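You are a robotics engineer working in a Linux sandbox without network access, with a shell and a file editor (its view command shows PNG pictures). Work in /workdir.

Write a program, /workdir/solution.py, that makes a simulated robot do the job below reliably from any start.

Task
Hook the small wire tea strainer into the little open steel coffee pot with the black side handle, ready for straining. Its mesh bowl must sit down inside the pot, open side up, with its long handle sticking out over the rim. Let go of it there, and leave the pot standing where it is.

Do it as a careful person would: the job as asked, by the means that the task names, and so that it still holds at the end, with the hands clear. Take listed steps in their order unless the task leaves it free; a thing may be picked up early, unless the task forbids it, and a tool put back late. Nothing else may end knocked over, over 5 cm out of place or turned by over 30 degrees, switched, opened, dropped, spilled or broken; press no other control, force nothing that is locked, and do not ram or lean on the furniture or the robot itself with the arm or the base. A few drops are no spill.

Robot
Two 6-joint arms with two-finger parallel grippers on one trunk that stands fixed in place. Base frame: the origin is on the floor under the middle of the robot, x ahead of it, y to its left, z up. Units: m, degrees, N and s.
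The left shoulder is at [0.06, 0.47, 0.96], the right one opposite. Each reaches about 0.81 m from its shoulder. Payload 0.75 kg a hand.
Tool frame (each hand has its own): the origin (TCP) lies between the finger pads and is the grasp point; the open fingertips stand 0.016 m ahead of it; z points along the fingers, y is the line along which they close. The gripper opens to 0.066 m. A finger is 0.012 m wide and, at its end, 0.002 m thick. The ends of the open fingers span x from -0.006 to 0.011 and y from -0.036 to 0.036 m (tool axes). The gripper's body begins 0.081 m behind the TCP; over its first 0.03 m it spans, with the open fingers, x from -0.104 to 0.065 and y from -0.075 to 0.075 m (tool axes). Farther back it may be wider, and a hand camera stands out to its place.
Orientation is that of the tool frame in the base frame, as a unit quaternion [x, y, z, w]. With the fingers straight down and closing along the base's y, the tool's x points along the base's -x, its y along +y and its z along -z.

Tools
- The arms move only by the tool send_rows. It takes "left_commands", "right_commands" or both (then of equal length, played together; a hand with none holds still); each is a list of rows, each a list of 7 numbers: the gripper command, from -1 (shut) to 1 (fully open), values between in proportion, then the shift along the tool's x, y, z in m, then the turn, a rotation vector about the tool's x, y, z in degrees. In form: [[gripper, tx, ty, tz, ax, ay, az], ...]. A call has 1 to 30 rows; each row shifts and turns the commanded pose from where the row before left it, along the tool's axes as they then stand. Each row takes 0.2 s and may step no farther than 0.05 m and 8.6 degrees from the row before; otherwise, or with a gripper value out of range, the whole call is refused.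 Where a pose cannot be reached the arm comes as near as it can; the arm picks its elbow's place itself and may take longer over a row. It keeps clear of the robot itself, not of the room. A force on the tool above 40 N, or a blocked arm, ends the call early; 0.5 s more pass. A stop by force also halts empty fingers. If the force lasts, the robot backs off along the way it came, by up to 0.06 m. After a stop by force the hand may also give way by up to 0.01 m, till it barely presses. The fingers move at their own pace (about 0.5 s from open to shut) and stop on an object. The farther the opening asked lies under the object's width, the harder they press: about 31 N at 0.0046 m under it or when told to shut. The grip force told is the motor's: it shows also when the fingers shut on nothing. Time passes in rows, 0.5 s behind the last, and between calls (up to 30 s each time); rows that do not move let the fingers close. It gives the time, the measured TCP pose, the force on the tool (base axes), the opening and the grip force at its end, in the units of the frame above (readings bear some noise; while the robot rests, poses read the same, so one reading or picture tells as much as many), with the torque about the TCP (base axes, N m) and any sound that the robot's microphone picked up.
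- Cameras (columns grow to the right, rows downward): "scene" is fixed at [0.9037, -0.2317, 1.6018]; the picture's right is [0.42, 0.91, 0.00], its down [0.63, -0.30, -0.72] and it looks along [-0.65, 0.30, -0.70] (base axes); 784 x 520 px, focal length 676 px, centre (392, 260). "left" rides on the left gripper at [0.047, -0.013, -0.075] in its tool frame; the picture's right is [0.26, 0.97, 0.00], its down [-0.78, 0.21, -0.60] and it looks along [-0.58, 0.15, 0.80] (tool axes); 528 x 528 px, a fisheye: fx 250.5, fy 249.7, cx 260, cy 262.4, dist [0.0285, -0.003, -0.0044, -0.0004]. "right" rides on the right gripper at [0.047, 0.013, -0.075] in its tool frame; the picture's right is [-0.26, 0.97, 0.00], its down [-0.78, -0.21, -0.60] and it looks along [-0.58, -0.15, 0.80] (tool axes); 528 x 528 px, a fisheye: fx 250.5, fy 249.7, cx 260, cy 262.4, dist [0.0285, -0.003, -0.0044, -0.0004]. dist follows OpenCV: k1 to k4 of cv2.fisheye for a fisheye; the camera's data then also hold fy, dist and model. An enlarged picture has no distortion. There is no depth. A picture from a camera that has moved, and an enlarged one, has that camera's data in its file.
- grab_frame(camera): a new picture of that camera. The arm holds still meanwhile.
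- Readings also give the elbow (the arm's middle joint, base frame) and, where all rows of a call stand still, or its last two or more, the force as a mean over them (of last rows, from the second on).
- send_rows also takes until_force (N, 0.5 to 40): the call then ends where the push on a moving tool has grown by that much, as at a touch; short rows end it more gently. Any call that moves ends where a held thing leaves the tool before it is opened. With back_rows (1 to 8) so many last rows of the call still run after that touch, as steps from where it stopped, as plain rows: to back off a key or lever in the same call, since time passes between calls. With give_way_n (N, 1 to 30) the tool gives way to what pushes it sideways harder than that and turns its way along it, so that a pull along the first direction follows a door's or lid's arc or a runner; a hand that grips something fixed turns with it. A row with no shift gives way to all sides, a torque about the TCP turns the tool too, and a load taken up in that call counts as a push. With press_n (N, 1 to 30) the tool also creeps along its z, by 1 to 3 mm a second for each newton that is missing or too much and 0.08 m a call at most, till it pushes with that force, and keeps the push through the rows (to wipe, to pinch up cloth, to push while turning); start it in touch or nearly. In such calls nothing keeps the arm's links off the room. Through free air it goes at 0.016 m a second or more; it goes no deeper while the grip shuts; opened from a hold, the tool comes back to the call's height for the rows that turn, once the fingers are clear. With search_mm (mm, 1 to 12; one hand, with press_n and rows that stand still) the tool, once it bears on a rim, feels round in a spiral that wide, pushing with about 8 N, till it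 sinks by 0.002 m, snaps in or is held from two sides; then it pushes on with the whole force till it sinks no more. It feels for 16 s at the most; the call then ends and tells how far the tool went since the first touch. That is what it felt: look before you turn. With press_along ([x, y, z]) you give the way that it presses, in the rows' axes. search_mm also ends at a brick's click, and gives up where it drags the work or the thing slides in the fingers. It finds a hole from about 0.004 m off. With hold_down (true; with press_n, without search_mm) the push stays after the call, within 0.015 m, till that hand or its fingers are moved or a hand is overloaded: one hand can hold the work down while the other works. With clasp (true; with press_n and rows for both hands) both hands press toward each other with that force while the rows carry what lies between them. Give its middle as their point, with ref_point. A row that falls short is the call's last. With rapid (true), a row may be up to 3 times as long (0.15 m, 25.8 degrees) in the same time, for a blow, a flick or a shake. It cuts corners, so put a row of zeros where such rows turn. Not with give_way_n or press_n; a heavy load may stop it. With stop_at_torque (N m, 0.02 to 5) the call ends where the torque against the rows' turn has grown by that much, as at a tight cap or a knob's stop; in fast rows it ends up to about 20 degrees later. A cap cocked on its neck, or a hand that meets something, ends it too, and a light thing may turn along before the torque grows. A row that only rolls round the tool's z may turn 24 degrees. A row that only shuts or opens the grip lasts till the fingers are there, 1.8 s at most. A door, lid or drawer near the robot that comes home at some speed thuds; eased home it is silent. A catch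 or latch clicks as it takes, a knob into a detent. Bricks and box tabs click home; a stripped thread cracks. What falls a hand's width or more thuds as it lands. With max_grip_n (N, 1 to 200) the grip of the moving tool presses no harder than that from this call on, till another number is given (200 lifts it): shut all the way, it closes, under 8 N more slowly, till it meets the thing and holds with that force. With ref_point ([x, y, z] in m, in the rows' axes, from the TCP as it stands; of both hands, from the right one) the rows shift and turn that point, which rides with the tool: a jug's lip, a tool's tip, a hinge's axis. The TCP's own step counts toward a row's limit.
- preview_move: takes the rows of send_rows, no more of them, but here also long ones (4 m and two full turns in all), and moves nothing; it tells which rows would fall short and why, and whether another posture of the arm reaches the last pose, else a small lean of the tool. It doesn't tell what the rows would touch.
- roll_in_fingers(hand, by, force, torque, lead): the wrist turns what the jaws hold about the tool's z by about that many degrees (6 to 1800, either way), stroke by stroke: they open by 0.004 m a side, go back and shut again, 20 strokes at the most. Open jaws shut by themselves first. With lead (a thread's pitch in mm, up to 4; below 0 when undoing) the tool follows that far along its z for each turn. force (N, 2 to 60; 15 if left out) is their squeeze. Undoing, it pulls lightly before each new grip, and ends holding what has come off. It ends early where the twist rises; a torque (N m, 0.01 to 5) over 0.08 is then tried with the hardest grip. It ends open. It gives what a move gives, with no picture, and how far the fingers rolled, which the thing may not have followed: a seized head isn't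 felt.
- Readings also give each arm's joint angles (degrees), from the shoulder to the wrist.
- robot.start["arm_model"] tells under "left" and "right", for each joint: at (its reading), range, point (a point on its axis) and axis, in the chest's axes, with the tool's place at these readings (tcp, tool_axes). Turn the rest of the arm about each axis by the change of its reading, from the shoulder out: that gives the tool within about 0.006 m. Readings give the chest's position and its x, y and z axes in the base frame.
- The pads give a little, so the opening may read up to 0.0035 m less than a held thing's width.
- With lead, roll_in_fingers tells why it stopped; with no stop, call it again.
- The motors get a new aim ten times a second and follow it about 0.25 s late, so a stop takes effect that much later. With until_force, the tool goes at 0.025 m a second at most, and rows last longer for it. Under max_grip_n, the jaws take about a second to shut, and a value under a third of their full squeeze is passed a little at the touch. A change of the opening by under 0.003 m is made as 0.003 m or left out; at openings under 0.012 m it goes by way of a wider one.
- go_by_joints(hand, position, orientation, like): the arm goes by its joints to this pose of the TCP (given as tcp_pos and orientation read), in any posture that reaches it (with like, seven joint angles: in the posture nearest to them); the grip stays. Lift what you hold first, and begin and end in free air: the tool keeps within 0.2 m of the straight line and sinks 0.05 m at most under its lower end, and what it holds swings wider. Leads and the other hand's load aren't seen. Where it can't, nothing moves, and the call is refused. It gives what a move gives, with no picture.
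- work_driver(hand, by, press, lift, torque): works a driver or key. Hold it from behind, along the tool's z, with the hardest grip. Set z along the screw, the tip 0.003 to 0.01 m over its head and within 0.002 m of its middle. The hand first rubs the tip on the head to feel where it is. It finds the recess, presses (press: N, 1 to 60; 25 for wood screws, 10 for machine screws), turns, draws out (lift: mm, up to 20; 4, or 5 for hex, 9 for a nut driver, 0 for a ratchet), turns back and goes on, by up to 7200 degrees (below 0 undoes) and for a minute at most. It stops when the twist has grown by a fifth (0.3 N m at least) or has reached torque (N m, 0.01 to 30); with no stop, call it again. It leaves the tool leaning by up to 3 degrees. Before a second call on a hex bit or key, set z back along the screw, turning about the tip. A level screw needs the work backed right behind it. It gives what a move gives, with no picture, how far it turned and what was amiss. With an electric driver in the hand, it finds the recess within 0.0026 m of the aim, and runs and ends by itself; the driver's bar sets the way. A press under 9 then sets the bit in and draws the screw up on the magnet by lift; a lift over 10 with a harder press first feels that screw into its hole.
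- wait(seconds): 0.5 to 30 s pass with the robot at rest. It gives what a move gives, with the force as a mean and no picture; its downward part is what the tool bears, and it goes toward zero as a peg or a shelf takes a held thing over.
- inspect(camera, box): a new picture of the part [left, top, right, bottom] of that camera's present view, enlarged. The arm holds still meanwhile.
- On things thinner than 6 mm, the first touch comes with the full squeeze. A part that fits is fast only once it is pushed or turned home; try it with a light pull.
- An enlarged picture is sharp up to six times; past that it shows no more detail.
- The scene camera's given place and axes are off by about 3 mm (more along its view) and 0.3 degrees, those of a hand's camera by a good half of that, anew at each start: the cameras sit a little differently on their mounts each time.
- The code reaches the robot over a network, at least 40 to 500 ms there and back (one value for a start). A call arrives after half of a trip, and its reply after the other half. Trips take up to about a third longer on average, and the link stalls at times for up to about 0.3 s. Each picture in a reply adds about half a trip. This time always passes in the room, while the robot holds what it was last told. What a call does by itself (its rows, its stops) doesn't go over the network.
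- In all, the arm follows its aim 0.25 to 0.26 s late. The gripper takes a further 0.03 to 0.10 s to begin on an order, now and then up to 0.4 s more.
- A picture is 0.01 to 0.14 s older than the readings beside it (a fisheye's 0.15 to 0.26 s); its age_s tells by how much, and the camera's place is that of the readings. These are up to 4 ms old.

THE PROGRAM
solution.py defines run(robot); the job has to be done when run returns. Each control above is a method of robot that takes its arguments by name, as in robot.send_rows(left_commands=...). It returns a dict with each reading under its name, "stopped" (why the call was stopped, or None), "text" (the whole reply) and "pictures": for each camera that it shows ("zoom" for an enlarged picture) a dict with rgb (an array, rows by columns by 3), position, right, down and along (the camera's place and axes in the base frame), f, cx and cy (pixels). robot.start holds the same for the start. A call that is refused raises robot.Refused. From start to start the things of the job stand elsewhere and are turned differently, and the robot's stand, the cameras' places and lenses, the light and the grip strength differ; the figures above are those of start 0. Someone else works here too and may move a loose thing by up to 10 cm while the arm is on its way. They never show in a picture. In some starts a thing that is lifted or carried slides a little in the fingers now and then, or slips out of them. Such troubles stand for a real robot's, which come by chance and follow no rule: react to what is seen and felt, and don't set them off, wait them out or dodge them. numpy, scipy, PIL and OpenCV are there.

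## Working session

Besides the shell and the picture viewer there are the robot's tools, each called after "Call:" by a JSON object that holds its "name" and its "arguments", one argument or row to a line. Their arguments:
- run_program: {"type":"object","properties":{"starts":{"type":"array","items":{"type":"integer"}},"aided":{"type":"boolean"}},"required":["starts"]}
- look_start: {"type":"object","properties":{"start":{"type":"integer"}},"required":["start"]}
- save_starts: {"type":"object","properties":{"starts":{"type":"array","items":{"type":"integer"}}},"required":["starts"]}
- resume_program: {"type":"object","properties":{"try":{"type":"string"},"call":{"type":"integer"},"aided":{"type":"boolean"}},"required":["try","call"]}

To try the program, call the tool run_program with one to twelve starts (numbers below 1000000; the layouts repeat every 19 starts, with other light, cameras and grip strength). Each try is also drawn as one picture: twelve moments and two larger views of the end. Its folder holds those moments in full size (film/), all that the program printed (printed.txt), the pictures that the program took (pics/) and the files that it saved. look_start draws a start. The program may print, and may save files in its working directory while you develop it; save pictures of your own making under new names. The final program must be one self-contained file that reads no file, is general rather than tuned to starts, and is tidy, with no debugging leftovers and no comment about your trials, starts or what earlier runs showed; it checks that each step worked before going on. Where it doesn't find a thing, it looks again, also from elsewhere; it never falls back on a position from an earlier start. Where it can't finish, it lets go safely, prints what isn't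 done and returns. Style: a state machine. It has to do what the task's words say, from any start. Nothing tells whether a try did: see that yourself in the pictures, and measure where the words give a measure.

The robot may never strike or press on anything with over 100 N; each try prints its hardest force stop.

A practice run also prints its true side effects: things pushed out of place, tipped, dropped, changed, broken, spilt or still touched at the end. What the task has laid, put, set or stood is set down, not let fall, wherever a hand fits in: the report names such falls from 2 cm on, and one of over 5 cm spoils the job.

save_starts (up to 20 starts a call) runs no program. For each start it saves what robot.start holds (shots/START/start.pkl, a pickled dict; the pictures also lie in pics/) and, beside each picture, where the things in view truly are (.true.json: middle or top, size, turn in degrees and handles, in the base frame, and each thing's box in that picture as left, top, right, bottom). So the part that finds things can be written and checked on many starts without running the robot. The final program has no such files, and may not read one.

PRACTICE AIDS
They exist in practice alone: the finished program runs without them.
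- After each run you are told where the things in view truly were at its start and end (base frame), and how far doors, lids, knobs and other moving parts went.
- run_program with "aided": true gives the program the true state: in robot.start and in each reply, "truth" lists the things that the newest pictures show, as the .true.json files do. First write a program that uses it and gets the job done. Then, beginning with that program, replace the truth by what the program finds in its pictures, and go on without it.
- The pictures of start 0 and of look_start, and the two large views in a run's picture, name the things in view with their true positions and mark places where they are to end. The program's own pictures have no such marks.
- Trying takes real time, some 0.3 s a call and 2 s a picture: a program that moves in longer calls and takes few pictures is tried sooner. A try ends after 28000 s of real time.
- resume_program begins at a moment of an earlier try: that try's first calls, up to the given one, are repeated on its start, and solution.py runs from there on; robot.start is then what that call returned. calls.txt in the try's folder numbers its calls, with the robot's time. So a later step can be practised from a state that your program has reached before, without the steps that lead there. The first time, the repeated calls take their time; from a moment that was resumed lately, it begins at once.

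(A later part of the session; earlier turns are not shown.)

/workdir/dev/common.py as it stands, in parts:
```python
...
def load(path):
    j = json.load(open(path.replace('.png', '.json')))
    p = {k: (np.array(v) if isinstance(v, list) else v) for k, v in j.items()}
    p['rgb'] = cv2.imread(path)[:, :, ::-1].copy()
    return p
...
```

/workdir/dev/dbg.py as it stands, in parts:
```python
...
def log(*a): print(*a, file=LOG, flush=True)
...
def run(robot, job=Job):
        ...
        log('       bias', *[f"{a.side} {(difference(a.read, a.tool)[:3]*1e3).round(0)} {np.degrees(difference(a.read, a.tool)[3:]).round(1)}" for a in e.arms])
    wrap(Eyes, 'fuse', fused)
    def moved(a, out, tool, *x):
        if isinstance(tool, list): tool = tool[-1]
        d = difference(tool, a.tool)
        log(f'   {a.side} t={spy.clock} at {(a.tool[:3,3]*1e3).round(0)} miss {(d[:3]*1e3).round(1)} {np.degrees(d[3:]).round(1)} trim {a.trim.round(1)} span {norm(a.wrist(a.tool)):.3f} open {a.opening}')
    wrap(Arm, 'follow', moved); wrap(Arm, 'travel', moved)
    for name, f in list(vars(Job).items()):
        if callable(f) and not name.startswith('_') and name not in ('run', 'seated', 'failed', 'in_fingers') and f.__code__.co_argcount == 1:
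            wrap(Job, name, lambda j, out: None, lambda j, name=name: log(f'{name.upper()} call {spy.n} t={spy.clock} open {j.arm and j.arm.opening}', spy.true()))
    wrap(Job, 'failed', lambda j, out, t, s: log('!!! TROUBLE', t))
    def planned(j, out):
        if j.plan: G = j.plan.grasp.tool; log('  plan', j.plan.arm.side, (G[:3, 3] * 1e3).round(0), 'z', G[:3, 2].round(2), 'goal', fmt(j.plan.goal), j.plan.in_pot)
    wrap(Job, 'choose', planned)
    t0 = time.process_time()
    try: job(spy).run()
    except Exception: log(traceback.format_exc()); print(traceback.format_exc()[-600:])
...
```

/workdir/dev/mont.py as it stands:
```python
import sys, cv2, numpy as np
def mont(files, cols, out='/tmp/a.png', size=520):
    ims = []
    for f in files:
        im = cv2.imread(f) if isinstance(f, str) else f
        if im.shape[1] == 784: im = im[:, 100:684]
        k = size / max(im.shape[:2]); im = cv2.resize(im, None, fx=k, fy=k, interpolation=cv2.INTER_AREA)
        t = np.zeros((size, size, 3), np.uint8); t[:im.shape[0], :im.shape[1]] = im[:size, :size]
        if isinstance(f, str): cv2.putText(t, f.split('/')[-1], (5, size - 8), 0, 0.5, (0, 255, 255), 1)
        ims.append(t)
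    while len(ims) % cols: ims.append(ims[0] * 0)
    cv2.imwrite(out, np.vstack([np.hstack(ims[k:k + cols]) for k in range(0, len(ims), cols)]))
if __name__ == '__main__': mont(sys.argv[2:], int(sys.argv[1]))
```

Call:
{"name": "run_program", "arguments": {
  "starts": [1],
  "aided": true
}}

```text
start 1: the program ran to its end; ended at 21 s after 21 calls; force stops 0; side effects: tea strainer is still touched; picture: runs/027_start1/film.png
truly, at the start (base frame, m): tea strainer middle [0.44, 0.303, 0.906], turned 95.0 degrees; coffee pot top [0.437, 0.039, 0.884], turned -2.0 degrees; little coffee pot middle [0.468, 0.038, 0.931], turned -2.0 degrees
truly, at the end (base frame, m): tea strainer middle [0.441, 0.304, 0.924], turned 95.0 degrees; coffee pot top [0.437, 0.039, 0.884], turned -2.0 degrees; cutlery drawer middle [0.589, 0.348, 0.72], slid to 0.0 (shut 0.0, open 0.35); little coffee pot middle [0.468, 0.038, 0.931], turned -2.0 degrees; walnut middle [0.711, 0.477, 0.904], turned -90.0 degrees; walnut middle [0.745, 0.445, 0.903], turned 1.0 degrees; lever nutcracker middle [0.74, 0.21, 0.916], turned -90.0 degrees; nutcracker lever middle [0.74, 0.234, 1.054], turned to -49.9 degrees (shut -50.0, open 18.0); painted plate middle [0.745, 0.48, 0.892], turned -90.0 degrees; walnut middle [0.745, 0.515, 0.903], turned -179.0 degrees; walnut middle [0.78, 0.48, 0.903], turned 91.0 degrees; mint bunch middle [0.685, 0.63, 0.894], turned -82.0 degrees; spoon drawer middle [0.589, 0.348, 0.545], slid to 0.0 (shut 0.0, open 0.35)
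truly, parts that move: nutcracker lever turns from -50 (shut) to 18 (open) degrees: -49.9 at the start, -49.9 to -49.9 on the way, -49.9 at the end; cutlery drawer slides from 0 (shut) to 350 (open) mm: 0 at the start, 0 to 0 on the way, 0 at the end; spoon drawer slides from 0 (shut) to 350 (open) mm: 0 at the start, 0 to 0 on the way, 0 at the end
FAULT [('align', 1, 'belief', 'S', 0.02, 0.025)]
"/workdir/dev/faults.py", line 44, in replan
    self.hit('replan'); return Job.replan(self, *a)
                               ~~~~~~~~~~^^^^^^^^^^
  File "/workdir/dev/dbg.py", line 41, in g
    if before: before(self, *a)
               ~~~~~~^^^^^^^^^^
  File "/workdir/dev/dbg.py", line 73, in <lambda>
    wrap(Job, name, lambda j, out: None, lambda j, name=name: log(f'{name.upper()} call {spy.n} t={spy.clock} open {j.arm and j.arm.opening}', spy.true()))
                                                                     ^^^^^^^^^^
AttributeError: 'Goals' object has no attribute 'upper'
```

```bash
cd /workdir && sed -i "s/'failed', 'in_fingers')/'failed', 'replan')/" dev/dbg.py && cat > dev/brief.sh <<'E'
#!/bin/bash
# brief.sh FOLDER: states, faults and troubles only
grep -E "^[A-Z_]+ call|^\*\*\*|^!!!|^END|plan|STOP|REFUSED|Error" $1/log.txt | sed -E 's/ call / #/; s/ t=[0-9.]+//; s/\| true//; s/, /,/g' | cut -c1-${2:-130}
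E
chmod +x dev/brief.sh
```

```text
(no output)
```

Call:
{"name": "run_program", "arguments": {
  "starts": [0,1,2,3,5,7],
  "aided": true
}}

```text
start 0: the program ran to its end; ended at 69 s after 56 calls; force stops 0; side effects: none; picture: runs/028_start0/film.png
truly, at the start (base frame, m): tea strainer middle [0.515, 0.118, 0.906], turned 155.0 degrees; coffee pot top [0.481, -0.117, 0.884], turned 86.0 degrees; little coffee pot middle [0.483, -0.086, 0.931], turned 86.0 degrees
truly, at the end (base frame, m): tea strainer middle [0.434, -0.074, 0.923], turned 136.0 degrees; coffee pot top [0.481, -0.117, 0.884], turned 86.0 degrees; little coffee pot middle [0.483, -0.086, 0.931], turned 86.0 degrees
truly, parts that move: nutcracker lever turns from -50 (shut) to 18 (open) degrees: -49.9 at the start, -49.9 to -49.9 on the way, -49.9 at the end; cutlery drawer slides from 0 (shut) to 350 (open) mm: 0 at the start, 0 to 0 on the way, 0 at the end; spoon drawer slides from 0 (shut) to 350 (open) mm: 0 at the start, 0 to 0 on the way, 0 at the end
FAULT [('choose', 1, 'belief', 'S', -0.05, 0.08, 20)]
Trouble: the strainer is no longer seen at its place.
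Done: the strainer sits in the pot.

start 1: the program ran to its end; ended at 45 s after 44 calls; force stops 0; side effects: none; picture: runs/028_start1/film.png
truly, at the start (base frame, m): tea strainer middle [0.44, 0.303, 0.906], turned 95.0 degrees; coffee pot top [0.437, 0.039, 0.884], turned -2.0 degrees; little coffee pot middle [0.468, 0.038, 0.931], turned -2.0 degrees
truly, at the end (base frame, m): tea strainer middle [0.428, 0.102, 0.924], turned 99.0 degrees; coffee pot top [0.437, 0.039, 0.884], turned -2.0 degrees; nutcracker lever middle [0.74, 0.234, 1.054], turned to -49.9 degrees (shut -50.0, open 18.0); little coffee pot middle [0.468, 0.038, 0.931], turned -2.0 degrees
truly, parts that move: nutcracker lever turns from -50 (shut) to 18 (open) degrees: -49.9 at the start, -49.9 to -49.9 on the way, -49.9 at the end; cutlery drawer slides from 0 (shut) to 350 (open) mm: 0 at the start, 0 to 0 on the way, 0 at the end; spoon drawer slides from 0 (shut) to 350 (open) mm: 0 at the start, 0 to 0 on the way, 0 at the end
FAULT [('align', 1, 'belief', 'S', 0.02, 0.025)]
Done: the strainer sits in the pot.

start 2: the program ran to its end; ended at 66 s after 59 calls; force stops 0; side effects: none; picture: runs/028_start2/film.png
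truly, at the start (base frame, m): tea strainer middle [0.528, 0.109, 0.906], turned 154.0 degrees; coffee pot top [0.512, -0.153, 0.884], turned 105.0 degrees; little coffee pot middle [0.504, -0.123, 0.931], turned 105.0 degrees
truly, at the end (base frame, m): tea strainer middle [0.455, -0.125, 0.924], turned 154.0 degrees; coffee pot top [0.512, -0.153, 0.884], turned 105.0 degrees; little coffee pot middle [0.504, -0.123, 0.931], turned 105.0 degrees; nutcracker lever middle [0.74, 0.184, 1.054], turned to -49.9 degrees (shut -50.0, open 18.0)
truly, parts that move: nutcracker lever turns from -50 (shut) to 18 (open) degrees: -49.9 at the start, -49.9 to -49.9 on the way, -49.9 at the end; cutlery drawer slides from 0 (shut) to 350 (open) mm: 0 at the start, 0 to 0 on the way, 0 at the end; spoon drawer slides from 0 (shut) to 350 (open) mm: 0 at the start, 0 to 0 on the way, 0 at the end
FAULT [('choose', 1, 'belief', 'P', 0.06, -0.07, 30)]
Trouble: the pot is no longer seen at its place.
Done: the strainer sits in the pot.

start 3: the program ran to its end; ended at 72 s after 73 calls; force stops 0; side effects: none; picture: runs/028_start3/film.png
truly, at the start (base frame, m): tea strainer middle [0.575, 0.14, 0.906], turned 141.0 degrees; coffee pot top [0.438, -0.034, 0.884], turned -95.0 degrees; little coffee pot middle [0.435, -0.065, 0.931], turned -95.0 degrees
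truly, at the end (base frame, m): tea strainer middle [0.422, 0.027, 0.923], turned 105.0 degrees; coffee pot top [0.438, -0.034, 0.884], turned -95.0 degrees; little coffee pot middle [0.435, -0.065, 0.931], turned -95.0 degrees; nutcracker lever middle [0.74, 0.184, 1.054], turned to -49.9 degrees (shut -50.0, open 18.0)
truly, parts that move: nutcracker lever turns from -50 (shut) to 18 (open) degrees: -49.9 at the start, -49.9 to -49.9 on the way, -49.9 at the end; cutlery drawer slides from 0 (shut) to 350 (open) mm: 0 at the start, 0 to 0 on the way, 0 at the end; spoon drawer slides from 0 (shut) to 350 (open) mm: 0 at the start, 0 to 0 on the way, 0 at the end
FAULT [('replan', 1, 'belief', 'P', 0.03, -0.06)]
Trouble: strainer and pot are not seen together.
Trouble: strainer and pot are not seen together.
Done: the strainer sits in the pot.

start 5: the program ran to its end; ended at 68 s after 49 calls; force stops 0; side effects: none; picture: runs/028_start5/film.png
truly, at the start (base frame, m): tea strainer middle [0.532, 0.156, 0.906], turned 88.0 degrees; coffee pot top [0.448, -0.029, 0.884], turned -46.0 degrees; little coffee pot middle [0.47, -0.052, 0.931], turned -46.0 degrees
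truly, at the end (base frame, m): tea strainer middle [0.445, 0.035, 0.923], turned 93.0 degrees; coffee pot top [0.448, -0.029, 0.884], turned -46.0 degrees; little coffee pot middle [0.47, -0.052, 0.931], turned -46.0 degrees; nutcracker lever middle [0.74, 0.184, 1.054], turned to -49.9 degrees (shut -50.0, open 18.0)
truly, parts that move: nutcracker lever turns from -50 (shut) to 18 (open) degrees: -49.9 at the start, -49.9 to -49.9 on the way, -49.9 at the end; cutlery drawer slides from 0 (shut) to 350 (open) mm: 0 at the start, 0 to 0 on the way, 0 at the end; spoon drawer slides from 0 (shut) to 350 (open) mm: 0 at the start, 0 to 0 on the way, 0 at the end
FAULT [('carry', 1, 'slide', 8)]
Trouble: the strainer has shifted in the fingers.
Done: the strainer sits in the pot.

start 7: the program ran to its end; ended at 121 s after 105 calls; force stops 0; side effects: none; picture: runs/028_start7/film.png
truly, at the start (base frame, m): tea strainer middle [0.52, 0.325, 0.906], turned 86.0 degrees; coffee pot top [0.47, -0.124, 0.884], turned 166.0 degrees; little coffee pot middle [0.44, -0.116, 0.931], turned 166.0 degrees; nutcracker lever middle [0.74, 0.184, 1.054], turned to -49.9 degrees (shut -50.0, open 18.0)
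truly, at the end (base frame, m): tea strainer middle [0.447, -0.065, 0.923], turned 112.0 degrees; coffee pot top [0.47, -0.124, 0.884], turned 166.0 degrees; little coffee pot middle [0.44, -0.116, 0.931], turned 166.0 degrees; nutcracker lever middle [0.74, 0.184, 1.054], turned to -49.9 degrees (shut -50.0, open 18.0)
truly, parts that move: nutcracker lever turns from -50 (shut) to 18 (open) degrees: -49.9 at the start, -49.9 to -49.9 on the way, -49.9 at the end; cutlery drawer slides from 0 (shut) to 350 (open) mm: 0 at the start, 0 to 0 on the way, 0 at the end; spoon drawer slides from 0 (shut) to 350 (open) mm: 0 at the start, 0 to 0 on the way, 0 at the end
FAULT [('insert', 1, 'slide', 8)]
Trouble: strainer and pot are not seen together.
Trouble: the goal is out of reach with this hold.
Done: the strainer sits in the pot.
```

```bash
cd /workdir && dev/brief.sh runs/028_start7 110 | sed -n '6,40p'; echo; dev/brief.sh runs/028_start5 110 | sed -n '6,18p'; echo; cut -c1-150 runs/028_start3/log.txt | grep -v "bias\|held\| t=.* at " | sed -n '/^INSERT/,/^RELEASE/p' | head -40
```

```text
GRIP #16 open 0.066  S ([0.52,0.325,0.906],86.0,0) P ([0.44,-0.116,0.931],166.0,0)
LIFT #17 open 0.0211  S ([0.52,0.325,0.907],86.0,0) P ([0.44,-0.116,0.931],166.0,0)
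CARRY #20 open 0.0211  S ([0.519,0.325,0.922],86.0,0) P ([0.44,-0.116,0.931],166.0,0)
LIFT #22 open 0.0211  S ([0.492,0.181,0.928],97.0,0) P ([0.44,-0.116,0.931],166.0,0)
CARRY #24 open 0.0211  S ([0.492,0.181,0.928],97.0,0) P ([0.44,-0.116,0.931],166.0,0)
LIFT #26 open 0.0211  S ([0.466,0.058,0.989],107.0,1) P ([0.44,-0.116,0.931],166.0,0)
CARRY #28 open 0.0211  S ([0.466,0.058,0.989],107.0,1) P ([0.44,-0.116,0.931],166.0,0)
*** FAULT insert 1 slide [8]
*** after  S ([0.441,-0.064,1.001],118.0,32) P ([0.44,-0.116,0.931],166.0,0)
INSERT #33 open 0.0182  S ([0.441,-0.064,1.001],118.0,32) P ([0.44,-0.116,0.931],166.0,0)
!!! TROUBLE strainer and pot are not seen together
LIFT #36 open 0.0182  S ([0.441,-0.064,1.001],118.0,32) P ([0.44,-0.116,0.931],166.0,0)
CARRY #46 open 0.0182  S ([0.441,-0.064,1.049],119.0,33) P ([0.44,-0.116,0.931],166.0,0)
!!! TROUBLE the goal is out of reach with this hold
PUT_BACK #47 open 0.0182  S ([0.441,-0.064,1.049],119.0,33) P ([0.44,-0.116,0.931],166.0,0)
SET_DOWN #49 open 0.0182  S ([0.487,0.324,0.965],123.0,34) P ([0.44,-0.116,0.931],166.0,0)
RELEASE #55 open 0.0182  S ([0.482,0.321,0.954],122.0,33) P ([0.44,-0.116,0.931],166.0,0)
RETREAT #56 open 0.0657  S ([0.481,0.352,0.906],115.0,0) P ([0.44,-0.116,0.931],166.0,0)
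SURVEY #58 open 0.0657  S ([0.481,0.352,0.906],115.0,0) P ([0.44,-0.116,0.931],166.0,0)
CHOOSE #61 open 0.0657  S ([0.481,0.352,0.906],115.0,0) P ([0.44,-0.116,0.931],166.0,0)
  plan left [100.   0.  -1.] z [-0.67  0.   -0.74] goal [ 472.2 -119.3  944.5] yaw 116.6 tilt 0.3 True
APPROACH #61 open 0.0657  S ([0.481,0.352,0.906],115.0,0) P ([0.44,-0.116,0.931],166.0,0)
ALIGN #64 open 0.0657  S ([0.481,0.352,0.906],115.0,0) P ([0.44,-0.116,0.931],166.0,0)
GRIP #69 open 0.0657  S ([0.481,0.352,0.906],115.0,0) P ([0.44,-0.116,0.931],166.0,0)
LIFT #70 open 0.0208  S ([0.482,0.352,0.906],114.0,0) P ([0.44,-0.116,0.931],166.0,0)
CARRY #73 open 0.0208  S ([0.481,0.352,0.922],114.0,0) P ([0.44,-0.116,0.931],166.0,0)
LIFT #75 open 0.0208  S ([0.473,0.246,0.927],115.0,0) P ([0.44,-0.116,0.931],166.0,0)
CARRY #77 open 0.0208  S ([0.472,0.246,0.927],115.0,0) P ([0.44,-0.116,0.931],166.0,0)
LIFT #79 open 0.0208  S ([0.461,0.13,0.927],115.0,0) P ([0.44,-0.116,0.931],166.0,0)
CARRY #81 open 0.0208  S ([0.46,0.129,0.928],115.0,0) P ([0.44,-0.116,0.931],166.0,0)
LIFT #83 open 0.0208  S ([0.444,-0.018,1.012],116.0,1) P ([0.44,-0.116,0.931],166.0,0)
CARRY #85 open 0.0208  S ([0.444,-0.018,1.012],116.0,1) P ([0.44,-0.116,0.931],166.0,0)
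INSERT #87 open 0.0208  S ([0.444,-0.067,1.012],112.0,1) P ([0.44,-0.116,0.931],166.0,0)
RELEASE #98 open 0.0208  S ([0.448,-0.065,0.926],112.0,1) P ([0.44,-0.116,0.931],166.0,0)
RETREAT #99 open 0.066  S ([0.447,-0.065,0.923],112.0,6) P ([0.44,-0.116,0.931],166.0,0)

GRIP #16 open 0.066  S ([0.532,0.156,0.906],88.0,0) P ([0.47,-0.052,0.931],-46.0,0)
LIFT #17 open 0.021  S ([0.531,0.156,0.907],89.0,0) P ([0.47,-0.052,0.931],-46.0,0)
*** FAULT carry 1 slide [8]
*** after  S ([0.531,0.16,0.921],88.0,9) P ([0.47,-0.052,0.931],-46.0,0)
CARRY #23 open 0.0209  S ([0.531,0.16,0.921],88.0,9) P ([0.47,-0.052,0.931],-46.0,0)
INSERT #25 open 0.0209  S ([0.449,0.038,1.007],89.0,10) P ([0.47,-0.052,0.931],-46.0,0)
!!! TROUBLE the strainer has shifted in the fingers
LIFT #27 open 0.0209  S ([0.449,0.039,1.007],89.0,10) P ([0.47,-0.052,0.931],-46.0,0)
CARRY #29 open 0.0209  S ([0.449,0.039,1.007],89.0,10) P ([0.47,-0.052,0.931],-46.0,0)
INSERT #31 open 0.0209  S ([0.45,0.033,1.014],90.0,1) P ([0.47,-0.052,0.931],-46.0,0)
RELEASE #42 open 0.0209  S ([0.448,0.034,0.928],91.0,1) P ([0.47,-0.052,0.931],-46.0,0)
RETREAT #43 open 0.0657  S ([0.445,0.035,0.923],93.0,5) P ([0.47,-0.052,0.931],-46.0,0)
SURVEY #45 open 0.0657  S ([0.445,0.035,0.923],93.0,5) P ([0.47,-0.052,0.931],-46.0,0)

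INSERT call 30 t=34.2 open 0.0202 | true S ([0.405, 0.037, 1.007], 168.0, 3) P ([0.435, -0.065, 0.931], -95.0, 0)
      #31 scene strainer q 0.70 ring 0.73 hdl 0.63 n 169 2.6px/mm d [ 5.8 -1.  -2.5] [1.9 2.2 0. ]
      #31 scene pot      q 0.22 ring 0.25 hdl 0.07 n 108 2.3px/mm d [-10.    4.7   4.7] [-3.3  8.3  1.2]
      #32 right strainer q 0.48 ring 0.55 hdl 0.31 n 143 1.7px/mm d [ 3.  -1.5 -5.3] [ 1.4  1.6 -0.5]
      #32 right pot      q 0.09 ring 0.10 hdl 0.03 n 112 1.5px/mm d [ 1.  -0.  -0.7] [-5.3  0.2  1. ]
      #33 left  strainer q 0.51 ring 0.53 hdl 0.48 n  89 2.3px/mm d [-0.3 -1.4 -1.2] [-0.6  0.4  0.7]
      #33 left  pot      q 0.11 ring 0.12 hdl 0.06 n 103 2.0px/mm d [ 0.6 10.1  1.1] [ 1.1 -7.2  2.8]
    fused S [ 471.1   23.1 1032.6] yaw 168.2 tilt 2.6 mid [ 410.   36. 1011.] P [468.5  24.3 944.5] yaw 118.2 tilt 0.0 foot [ 0.8  0.  39.2] | true S 
!!! TROUBLE strainer and pot are not seen together
LIFT call 33 t=34.2 open 0.0202 | true S ([0.406, 0.037, 1.007], 168.0, 3) P ([0.435, -0.065, 0.931], -95.0, 0)
      #34 scene strainer q 0.68 ring 0.68 hdl 0.69 n 174 3.0px/mm d [ 1.8 -0.3  2.8] [ 0.4  0.4 -0.2]
      #35 right strainer q 0.46 ring 0.52 hdl 0.29 n 140 1.9px/mm d [-0.3 -0.7  0.8] [ 0.1 -0.5 -0.5]
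    fused S [ 471.5   23.  1033.3] yaw 168.1 tilt 2.8 mid [ 410.   36. 1012.] P [468.5  24.3 944.5] yaw 118.2 tilt 0.0 foot [ 1.2  0.2 39.9] | true S 
CARRY call 35 t=34.2 open 0.0202 | true S ([0.406, 0.037, 1.007], 168.0, 3) P ([0.435, -0.065, 0.931], -95.0, 0)
      #36 scene pot      q 0.19 ring 0.21 hdl 0.08 n  93 3.8px/mm d [-14.5   9.8   6.8] [-8.8 -3.5 -0.4]
      #37 right pot      q 0.13 ring 0.15 hdl 0.00 n 112 1.7px/mm d [-8.1  6.3  3. ] [-9.   2.7  0.4]
      #38 left  pot      q 0.09 ring 0.09 hdl 0.12 n 102 2.4px/mm d [-0.1 12.9  1.7] [-4.9  1.9  3. ]
      #40 scene pot      q 0.40 ring 0.59 hdl 0.40 n  93 2.7px/mm d [ 0. -0.  0.] [  0.2  -0.1 168.1]
    fused S [ 471.3   23.  1033.9] yaw 168.1 tilt 2.7 mid [ 410.   36. 1012.] P [412.1  31.5 944.5] yaw 168.1 tilt 0.0 foot [57.4 -7.  40.5] | true S 
INSERT call 41 t=43.4 open 0.0202 | true S ([0.386, 0.094, 1.02], 108.0, 3) P ([0.435, -0.065, 0.931], -95.0, 0)
      #42 scene strainer q 0.64 ring 0.68 hdl 0.52 n 165 3.1px/mm d [-2.5  4.2 15.1] [-3.7  0.5 -1.1]
      #42 scene pot      q 0.15 ring 0.16 hdl -0.01 n  79 2.8px/mm d [-11.5  -1.9   6.2] [-1.1 -9.7 -0.9]
      #43 right strainer q 0.56 ring 0.57 hdl 0.53 n 149 1.8px/mm d [-3.3  5.  13.6] [-3.8 -0.2 -0. ]
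      #43 right pot      q 0.11 ring 0.13 hdl 0.00 n 112 1.6px/mm d [-3.7  3.1  1.6] [-5.  -2.2 -0.3]
      #44 left  strainer q 0.53 ring 0.55 hdl 0.50 n  93 2.6px/mm d [ 0.7 -0.1 -1.8] [0.1 0.2 0.4]
      #44 left  pot      q 0.08 ring 0.09 hdl 0.01 n 104 2.3px/mm d [-7.7  3.4  5.7] [-3.1 -2.7 -0.7]
    fused S [ 409.2   35.9 1051.8] yaw 107.7 tilt 3.5 mid [ 390.   93. 1024.] P [412.1  31.5 944.5] yaw 168.1 tilt 0.0 foot [-3.2  1.4 58.4] | true S 
!!! TROUBLE strainer and pot are not seen together
LIFT call 44 t=43.4 open 0.0202 | true S ([0.386, 0.094, 1.02], 108.0, 3) P ([0.435, -0.065, 0.931], -95.0, 0)
      #45 scene strainer q 0.63 ring 0.65 hdl 0.56 n 165 3.8px/mm d [ 2.4 -0.4  3.2] [-0.   0.1 -0.3]
      #46 right strainer q 0.52 ring 0.53 hdl 0.48 n 149 1.9px/mm d [0.1 0.  0.4] [-0.4 -0.4  0.4]
    fused S [ 409.7   35.7 1052.6] yaw 107.7 tilt 3.7 mid [ 391.   93. 1024.] P [412.1  31.5 944.5] yaw 168.1 tilt 0.0 foot [-2.5  1.1 59.2] | true S 
CARRY call 46 t=43.4 open 0.0202 | true S ([0.386, 0.094, 1.02], 108.0, 3) P ([0.435, -0.065, 0.931], -95.0, 0)
      #47 scene pot      q 0.14 ring 0.16 hdl -0.05 n  77 3.4px/mm d [-11.5  -2.    6. ] [  0.3 -12.2  -0.2]
      #48 right pot      q 0.14 ring 0.16 hdl 0.05 n 112 1.5px/mm d [-5.9  5.4  9. ] [9.7 0.8 1.8]
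      #49 left  pot      q 0.13 ring 0.15 hdl 0.03 n 112 2.3px/mm d [-8.7  3.  -9.5] [ 4.9  2.  -1.1]
      #51 scene pot      q 0.60 ring 0.60 hdl 0.71 n 112 2.7px/mm d [-0.5 -0.5  0. ] [ -0.1   0.1 -95.4]
    fused S [ 409.9   35.6 1053.1] yaw 107.7 tilt 3.8 mid [ 391.   92. 1025.] P [440.9 -34.4 944.5] yaw -95.4 tilt 0.0 foot [-31.2  66.8  59.7] | true
INSERT call 52 t=50.9 open 0.0202 | true S ([0.42, 0.028, 1.009], 105.0, 1) P ([0.435, -0.065, 0.931], -95.0, 0)
      #53 scene strainer q 0.68 ring 0.68 hdl 0.67 n 163 3.1px/mm d [1.5 2.6 1.1] [ 0.8  0.7 -0.6]
```

Call:
{"name": "run_program", "arguments": {
  "starts": [10,11,12,14,15,16],
  "aided": true
}}

```text
start 10: the program ran to its end; ended at 72 s after 58 calls; force stops 0; side effects: none; picture: runs/029_start10/film.png
truly, at the start (base frame, m): tea strainer middle [0.466, 0.209, 0.906], turned -167.0 degrees; coffee pot top [0.498, -0.1, 0.884], turned 176.0 degrees; little coffee pot middle [0.467, -0.098, 0.931], turned 176.0 degrees
truly, at the end (base frame, m): tea strainer middle [0.451, 0.048, 0.906], turned 151.0 degrees; coffee pot top [0.498, -0.1, 0.884], turned 176.0 degrees; little coffee pot middle [0.467, -0.098, 0.931], turned 176.0 degrees; nutcracker lever middle [0.74, 0.184, 1.054], turned to -49.9 degrees (shut -50.0, open 18.0)
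truly, parts that move: nutcracker lever turns from -50 (shut) to 18 (open) degrees: -49.9 at the start, -49.9 to -49.9 on the way, -49.9 at the end; cutlery drawer slides from 0 (shut) to 350 (open) mm: 0 at the start, 0 to 0 on the way, 0 at the end; spoon drawer slides from 0 (shut) to 350 (open) mm: 0 at the start, 0 to 0 on the way, 0 at the end
FAULT [('carry', 2, 'slip')]
Trouble: strainer and pot are not seen together.
Trouble: the strainer has left the fingers.
Trouble: the strainer does not sit right in the pot.
Trouble: no grasp brings the strainer to the pot.
Not done: the strainer is not hooked into the pot, because no grasp brings the strainer to the pot.

start 11: the program ran to its end; ended at 114 s after 94 calls; force stops 0; side effects: none; picture: runs/029_start11/film.png
truly, at the start (base frame, m): tea strainer middle [0.49, 0.217, 0.906], turned 147.0 degrees; little coffee pot middle [0.588, -0.108, 0.931], turned -128.0 degrees
truly, at the end (base frame, m): tea strainer middle [0.569, -0.033, 0.924], turned 128.0 degrees; little coffee pot middle [0.588, -0.107, 0.931], turned -127.0 degrees
truly, parts that move: nutcracker lever turns from -50 (shut) to 18 (open) degrees: -49.9 at the start, -49.9 to -49.9 on the way, -49.9 at the end; cutlery drawer slides from 0 (shut) to 350 (open) mm: 0 at the start, 0 to 0 on the way, 0 at the end; spoon drawer slides from 0 (shut) to 350 (open) mm: 0 at the start, 0 to 0 on the way, 0 at the end
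FAULT [('insert', 1, 'slip')]
Trouble: strainer and pot are not seen together.
Trouble: the strainer has left the fingers.
Trouble: the strainer does not sit right in the pot.
Done: the strainer sits in the pot.

start 12: the program ran to its end; ended at 55 s after 47 calls; force stops 0; side effects: none; picture: runs/029_start12/film.png
truly, at the start (base frame, m): tea strainer middle [0.52, 0.314, 0.906], turned 136.0 degrees; coffee pot top [0.457, 0.039, 0.884], turned -134.0 degrees; little coffee pot middle [0.435, 0.016, 0.931], turned -134.0 degrees
truly, at the end (base frame, m): tea strainer middle [0.406, 0.076, 0.924], turned 146.0 degrees; coffee pot top [0.457, 0.039, 0.884], turned -133.0 degrees
truly, parts that move: nutcracker lever turns from -50 (shut) to 18 (open) degrees: -49.9 at the start, -49.9 to -49.9 on the way, -49.9 at the end; cutlery drawer slides from 0 (shut) to 350 (open) mm: 0 at the start, 0 to 0 on the way, 0 at the end; spoon drawer slides from 0 (shut) to 350 (open) mm: 0 at the start, 0 to 0 on the way, 0 at the end
FAULT [('choose', 1, 'blind')]
Done: the strainer sits in the pot.

start 14: the program ran to its end; ended at 73 s after 55 calls; force stops 0; side effects: none; picture: runs/029_start14/film.png
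truly, at the start (base frame, m): tea strainer middle [0.549, 0.188, 0.906], turned 109.0 degrees; little coffee pot middle [0.505, -0.058, 0.931], turned 114.0 degrees
truly, at the end (base frame, m): tea strainer middle [0.458, -0.067, 0.923], turned 162.0 degrees; coffee pot top [0.518, -0.087, 0.884], turned 114.0 degrees; nutcracker lever middle [0.74, 0.234, 1.054], turned to -49.9 degrees (shut -50.0, open 18.0); little coffee pot middle [0.505, -0.058, 0.931], turned 114.0 degrees
truly, parts that move: nutcracker lever turns from -50 (shut) to 18 (open) degrees: -49.9 at the start, -49.9 to -49.9 on the way, -49.9 at the end; cutlery drawer slides from 0 (shut) to 350 (open) mm: 0 at the start, 0 to 0 on the way, 0 at the end; spoon drawer slides from 0 (shut) to 350 (open) mm: 0 at the start, 0 to 0 on the way, 0 at the end
FAULT [('carry', 1, 'stop')]
Trouble: a step was cut short (pretended force).
Done: the strainer sits in the pot.

start 15: the program ran to its end; ended at 70 s after 65 calls; force stops 0; side effects: none; picture: runs/029_start15/film.png
truly, at the start (base frame, m): tea strainer middle [0.58, 0.136, 0.906], turned 115.0 degrees; little coffee pot middle [0.454, -0.05, 0.931], turned 160.0 degrees
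truly, at the end (base frame, m): tea strainer middle [0.462, -0.001, 0.923], turned 111.0 degrees; coffee pot top [0.483, -0.06, 0.884], turned 161.0 degrees; little coffee pot middle [0.454, -0.05, 0.931], turned 161.0 degrees
truly, parts that move: nutcracker lever turns from -50 (shut) to 18 (open) degrees: -49.9 at the start, -49.9 to -49.9 on the way, -49.9 at the end; cutlery drawer slides from 0 (shut) to 350 (open) mm: 0 at the start, 0 to 0 on the way, 0 at the end; scale needle turns from 0 (shut) to 360 (open) degrees: -0 at the start, -0 to -0 on the way, -0 at the end; spoon drawer slides from 0 (shut) to 350 (open) mm: 0 at the start, 0 to 0 on the way, 0 at the end
FAULT [('survey', 1, 'blind')]
Done: the strainer sits in the pot.

start 16: the program ran to its end; ended at 56 s after 50 calls; force stops 0; side effects: none; picture: runs/029_start16/film.png
truly, at the start (base frame, m): tea strainer middle [0.486, 0.136, 0.906], turned 79.0 degrees; coffee pot top [0.586, -0.045, 0.884], turned -85.0 degrees
truly, at the end (base frame, m): tea strainer middle [0.55, 0.006, 0.924], turned 126.0 degrees; coffee pot top [0.586, -0.045, 0.884], turned -85.0 degrees
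truly, parts that move: nutcracker lever turns from -50 (shut) to 18 (open) degrees: -49.9 at the start, -49.9 to -49.9 on the way, -49.9 at the end; cutlery drawer slides from 0 (shut) to 350 (open) mm: 0 at the start, 0 to 0 on the way, 0 at the end; spoon drawer slides from 0 (shut) to 350 (open) mm: 0 at the start, 0 to 0 on the way, 0 at the end
FAULT [('grip', 1, 'belief', 'S', 0, 0), ('align', 1, 'stop')]
Trouble: a step was cut short (pretended force).
Done: the strainer sits in the pot.
```

```bash
cd /workdir && cut -c1-140 runs/029_start10/log.txt | grep -v "bias\|held\| t=.* at " | sed -n '/^SURVEY call [1-9]/,$p' | head -30; echo; dev/brief.sh runs/029_start11 110 | sed -n '/FAULT/,/GRIP/p'
```

```text
SURVEY call 43 t=55.3 open 0.0658 | true S ([0.451, 0.048, 0.906], 151.0, 0) P ([0.467, -0.098, 0.931], 176.0, 0)
      #44 scene pot      q 0.65 ring 0.68 hdl 0.49 n 112 3.4px/mm d [ 3.2 -0.4  5.2] [ 0.1  1.3 -0.7]
    fused S [ 456.6  -71.3 1124.5] yaw 155.2 tilt 45.2 mid [ 433.  -52. 1066.] P [496.6 -98.1 944.6] yaw 174.6 tilt 0.2 foot [ -5.2  27.2 14
      #45 scene strainer q 0.28 ring 0.22 hdl 0.38 n 195 5.5px/mm d [ 0.3 -2.3 -1.7] [-1.3 -0.   0.6]
      #46 right strainer q 0.06 ring 0.06 hdl 0.05 n 139 3.0px/mm d [-3.9  1.1  0.1] [ 5.8  0.7 -1.6]
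      #47 left  strainer q 0.04 ring 0.04 hdl 0.03 n 114 2.1px/mm d [ 3.9 -0.5  6.9] [-0.6 -5.   0.6]
      #49 scene strainer q 0.15 ring 0.40 hdl 0.15 n 151 1.8px/mm d [-4.9  1.4 -6.1] [-4.2 -8.7  5.1]
      #50 scene strainer q 0.14 ring 0.40 hdl 0.14 n 167 1.8px/mm d [-2.3 -2.3 -1.1] [ 4.6 -5.2  1.6]
      #51 scene strainer q 0.19 ring 0.39 hdl 0.19 n 160 1.8px/mm d [0.  2.  0.9] [-6.   0.9  0.3]
      #52 scene strainer q 0.21 ring 0.29 hdl 0.21 n 156 1.9px/mm d [ 0.4 -1.1  1.2] [ -8.1  23.1 -12.8]
      #54 right strainer q 0.11 ring 0.40 hdl 0.11 n 163 1.0px/mm d [-0.   0.2  0. ] [  3.3   5.9 -54. ]
      #55 right strainer q 0.32 ring 0.32 hdl 0.57 n 189 1.0px/mm d [-0.6 -1.4  1.2] [ -54.1  -64.7 -110.3]
CHECK call 55 t=55.3 open 0.0658 | true S ([0.451, 0.048, 0.906], 151.0, 0) P ([0.467, -0.098, 0.931], 176.0, 0)
      #56 scene strainer q 0.11 ring 0.13 hdl 0.05 n 132 3.0px/mm d [  9.7 -13.4 -17.1] [ 1.5 -4.9  0.8]
      #56 scene pot      q 0.65 ring 0.67 hdl 0.51 n 103 3.0px/mm d [ 3.6 -0.7  5.6] [0.2 1.1 1.6]
      #57 right strainer q 0.38 ring 0.31 hdl 0.48 n 187 1.9px/mm d [-0.3  1.1 -0.6] [1.8 1.7 2.7]
      #57 right pot      q 0.60 ring 0.69 hdl 0.17 n  76 1.9px/mm d [-0.3 -0.6  0.8] [ 0.2 -0.3 -2.2]
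      #58 left  strainer q 0.11 ring 0.12 hdl 0.08 n 169 1.5px/mm d [4.7 2.2 5.7] [-4.7  0.5  0.3]
      #58 left  pot      q 0.62 ring 0.87 hdl 0.16 n  40 1.4px/mm d [-7.9 -0.9 -4. ] [-3.2  0.8  0.5]
    fused S [483.5 -73.2 966.3] yaw 35.7 tilt 37.1 mid [514. -56. 910.] P [496.6 -98.3 944.6] yaw 175.4 tilt 0.3 foot [-32.3   2.6 -17.4] | 
!!! TROUBLE the strainer does not sit right in the pot
CHOOSE call 58 t=55.3 open 0.0658 | true S ([0.451, 0.048, 0.906], 151.0, 0) P ([0.467, -0.098, 0.931], 176.0, 0)
!!! TROUBLE no grasp brings the strainer to the pot
GIVE_UP call 58 t=55.3 open 0.0658 | true S ([0.451, 0.048, 0.906], 151.0, 0) P ([0.467, -0.098, 0.931], 176.0, 0)
END 58 55.3 cpu 25.7 | true S ([0.451, 0.048, 0.906], 151.0, 0) P ([0.467, -0.098, 0.931], 176.0, 0)

*** FAULT insert 1 slip []
*** after  S ([0.561,-0.04,0.956],135.0,29) P ([0.588,-0.108,0.931],-128.0,0)
INSERT #30 open 0.0  S ([0.561,-0.04,0.956],135.0,29) P ([0.588,-0.108,0.931],-128.0,0)
!!! TROUBLE strainer and pot are not seen together
LIFT #33 open 0.0  S ([0.561,-0.04,0.956],135.0,29) P ([0.588,-0.108,0.931],-128.0,0)
!!! TROUBLE the strainer has left the fingers
RELEASE #41 open 0.0  S ([0.561,-0.04,0.956],135.0,29) P ([0.588,-0.108,0.931],-128.0,0)
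RETREAT #42 open 0.066  S ([0.561,-0.04,0.956],135.0,29) P ([0.588,-0.108,0.931],-128.0,0)
SURVEY #44 open 0.066  S ([0.561,-0.04,0.956],135.0,29) P ([0.588,-0.108,0.931],-128.0,0)
CHECK #51 open 0.066  S ([0.561,-0.04,0.956],135.0,29) P ([0.588,-0.108,0.931],-128.0,0)
!!! TROUBLE the strainer does not sit right in the pot
CHOOSE #53 open 0.066  S ([0.561,-0.04,0.956],135.0,29) P ([0.588,-0.108,0.931],-128.0,0)
  plan left [120.   0.  -1.] z [-0.73  0.   -0.68] goal [607.4 -84.4 944.7] yaw 138.2 tilt 0.3 True
APPROACH #53 open 0.066  S ([0.561,-0.04,0.956],135.0,29) P ([0.588,-0.108,0.931],-128.0,0)
ALIGN #56 open 0.066  S ([0.561,-0.04,0.956],135.0,29) P ([0.588,-0.108,0.931],-128.0,0)
GRIP #61 open 0.066  S ([0.561,-0.04,0.956],135.0,29) P ([0.588,-0.108,0.931],-128.0,0)
```

```bash
cd /workdir && cut -c1-140 runs/029_start10/log.txt | grep -v "bias\|held\| t=.* at " | sed -n '/^\*\*\* FAULT/,/^RELEASE/p' | head -40; python dev/mont.py 3 runs/029_start10/fit0{45,55,57}.jpg
```

```text
*** FAULT carry 2 slip []
*** after | true S ([0.451, 0.048, 0.906], 151.0, 0) P ([0.467, -0.098, 0.931], 176.0, 0)
CARRY call 27 t=32.9 open 0.0 | true S ([0.451, 0.048, 0.906], 151.0, 0) P ([0.467, -0.098, 0.931], 176.0, 0)
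      #28 scene pot      q 0.66 ring 0.69 hdl 0.51 n 112 3.4px/mm d [ 3.9 -0.7  6.1] [-0.1  1.3 -1.7]
    fused S [ 505.3   20.  1019.2] yaw 151.0 tilt 0.3 mid [451.  50. 995.] P [496.6 -98.2 944.6] yaw 174.6 tilt 0.2 foot [  8.6 118.   25.7]
INSERT call 29 t=37.3 open 0.0 | true S ([0.451, 0.048, 0.906], 151.0, 0) P ([0.467, -0.098, 0.931], 176.0, 0)
      #30 scene strainer q 0.12 ring 0.12 hdl 0.11 n 150 2.6px/mm d [ 1.5 15.9  0.7] [ 7.3 -2.2  5.1]
      #30 scene pot      q 0.75 ring 0.76 hdl 0.67 n  86 2.4px/mm d [ 1.8 -0.2  2.4] [1.1 1.2 1.2]
      #31 right strainer q 0.09 ring 0.10 hdl 0.07 n 147 1.8px/mm d [-14.3  11.3  -0.1] [2.5 0.6 7.6]
      #31 right pot      q 0.52 ring 0.58 hdl 0.20 n  99 1.6px/mm d [3.4 0.4 1.4] [ 0.7 -0.8 -3.5]
      #32 left  strainer q 0.22 ring 0.29 hdl 0.12 n  48 2.5px/mm d [11.4 12.6 -6.4] [ 0.3 -0.6  9.7]
      #32 left  pot      q 0.68 ring 0.75 hdl 0.27 n 112 2.1px/mm d [-0.1  2.3 -3.7] [-0.1  0.2  1.5]
    fused S [ 497.4 -100.4 1047. ] yaw 124.5 tilt 0.3 mid [ 463.  -50. 1022.] P [496.8 -98.2 944.6] yaw 175.3 tilt 0.2 foot [ 0.9 -2.2 53.4]
!!! TROUBLE strainer and pot are not seen together
LIFT call 32 t=37.3 open 0.0 | true S ([0.451, 0.048, 0.906], 151.0, 0) P ([0.467, -0.098, 0.931], 176.0, 0)
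      #33 scene strainer q 0.06 ring 0.07 hdl 0.03 n 165 3.1px/mm d [ -0.3 -23.8  -1.4] [ 0.9 -4.6  1.3]
      #34 right strainer q 0.09 ring 0.10 hdl 0.07 n 143 2.2px/mm d [-20.2  10.8  -2.6] [ 1.6 -1.5  6.9]
      #35 left  strainer q 0.19 ring 0.22 hdl 0.11 n  36 3.9px/mm d [ 16.5  18.1 -10.5] [ 3.4 -4.7  6.4]
    fused S [ 497.5 -100.4 1047. ] yaw 124.5 tilt 0.3 mid [ 463.  -50. 1022.] P [496.8 -98.2 944.6] yaw 175.3 tilt 0.2 foot [ 1.  -2.2 53.4]
      #37 scene strainer q 0.41 ring 0.41 hdl 0.95 n 195 1.7px/mm d [3.8 1.4 4. ] [-25.2   0.2  25.8]
      #38 left  strainer q 0.14 ring 0.00 hdl 0.14 n  44 0.8px/mm d [-7.4  0.5 16.2] [-3.6  0.7  0.3]
      #39 right strainer q 0.13 ring 0.21 hdl 0.02 n 147 2.0px/mm d [ 7.3  2.6 24.2] [ 9.5 -3.1  1.8]
      #40 scene strainer q 0.36 ring 0.24 hdl 0.55 n 193 3.2px/mm d [-0.7 -1.8 -2.3] [-1.5  0.3  0.6]
    fused S [ 456.6  -71.3 1124.5] yaw 155.2 tilt 45.2 mid [ 433.  -52. 1066.] P [496.8 -98.2 944.6] yaw 175.3 tilt 0.2 foot [ -5.4  27.3 14
!!! TROUBLE the strainer has left the fingers
RELEASE call 40 t=37.3 open 0.0 | true S ([0.451, 0.048, 0.906], 151.0, 0) P ([0.467, -0.098, 0.931], 176.0, 0)
```

View /tmp/a.png

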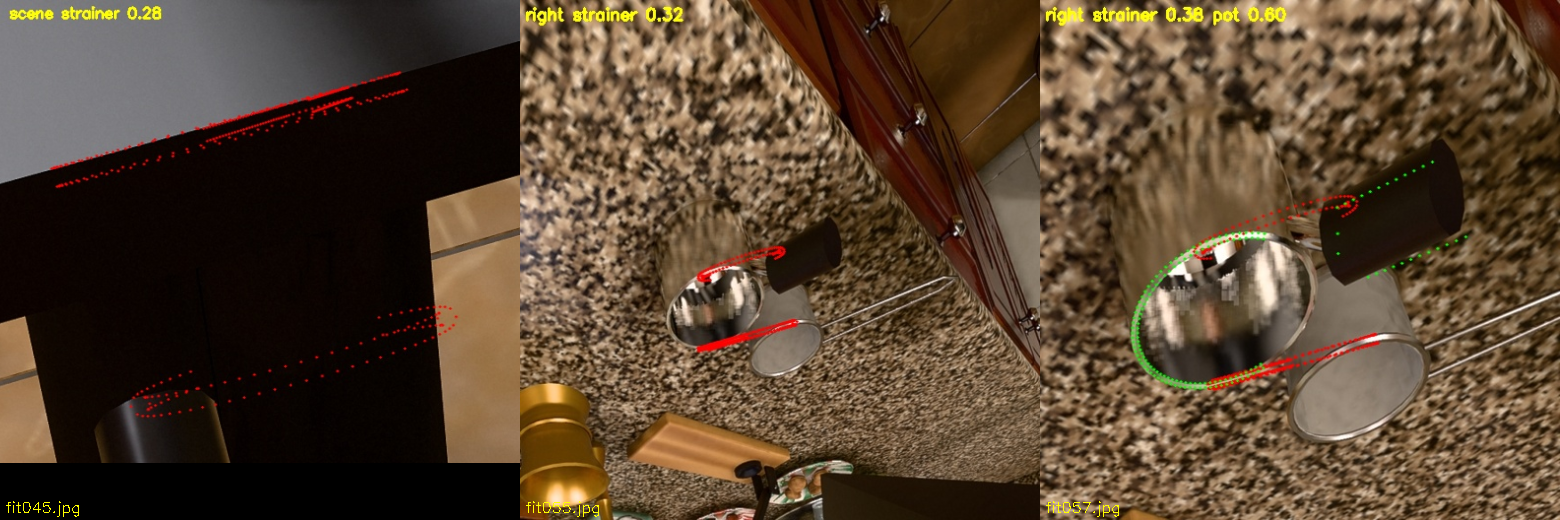

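```bash
cd /workdir && python - <<'E'
import glob,re,numpy as np,pickle,os
rows=[]
for f in glob.glob('runs/02[45]_*/log.txt')+glob.glob('runs/01[1-9]_*/log.txt'):
    for l in open(f):
        m=re.match(r'\s+#(\d+) (\w+)\s+(\w+)\s+q (\S+) ring (\S+) hdl (\S+) n\s+(\d+)',l)
        if m:
            p=f"{os.path.dirname(f)}/fit{int(m[1]):03d}_{m[3]}.pkl"
            c=np.nan
            if os.path.exists(p):
                d=pickle.load(open(p,'rb')); r=d['eye']-d['T'][:3,3]; c=abs(r@d['T'][:3,2])/np.linalg.norm(r); near=np.linalg.norm(r)<0.25
                rows.append(('scene' if m[2]=='scene' else 'own' if near else 'watch',m[3],float(m[4]),float(m[5]),float(m[6]),int(m[7]),c))
for cam in ('scene','watch','own'):
    for s in ('strainer','pot'):
        a=np.array([r[2:] for r in rows if r[0]==cam and r[1]==s])
        if not len(a): continue
        ok=a[(np.minimum(a[:,0],a[:,1])>0.28)&(a[:,3]>50)]
        P=lambda x:np.percentile(x,[0,1,5,25,50]).round(2)
        print(cam,s,len(a),len(ok),'ring',P(ok[:,1]),'hdl',P(ok[:,2]),'facing',P(ok[:,4]))
E
```

```text
scene strainer 311 309 ring [0.29 0.35 0.44 0.53 0.57] hdl [0.3  0.36 0.41 0.54 0.62] facing [0.52 0.55 0.68 0.77 0.82]
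scene pot 280 275 ring [0.31 0.38 0.45 0.52 0.57] hdl [0.   0.12 0.23 0.35 0.47] facing [0.65 0.67 0.71 0.78 0.83]
watch strainer 245 241 ring [0.33 0.35 0.39 0.46 0.52] hdl [0.05 0.14 0.28 0.4  0.47] facing [0.19 0.26 0.38 0.45 0.51]
watch pot 211 209 ring [0.34 0.41 0.43 0.49 0.54] hdl [0.   0.04 0.08 0.17 0.23] facing [0.31 0.33 0.43 0.55 0.61]
own strainer 121 120 ring [0.3  0.32 0.35 0.42 0.5 ] hdl [0.   0.05 0.29 0.37 0.43] facing [0.   0.01 0.07 0.18 0.3 ]
own pot 14 14 ring [0.46 0.47 0.51 0.57 0.6 ] hdl [0.   0.   0.   0.16 0.21] facing [0.32 0.34 0.42 0.53 0.57]
```

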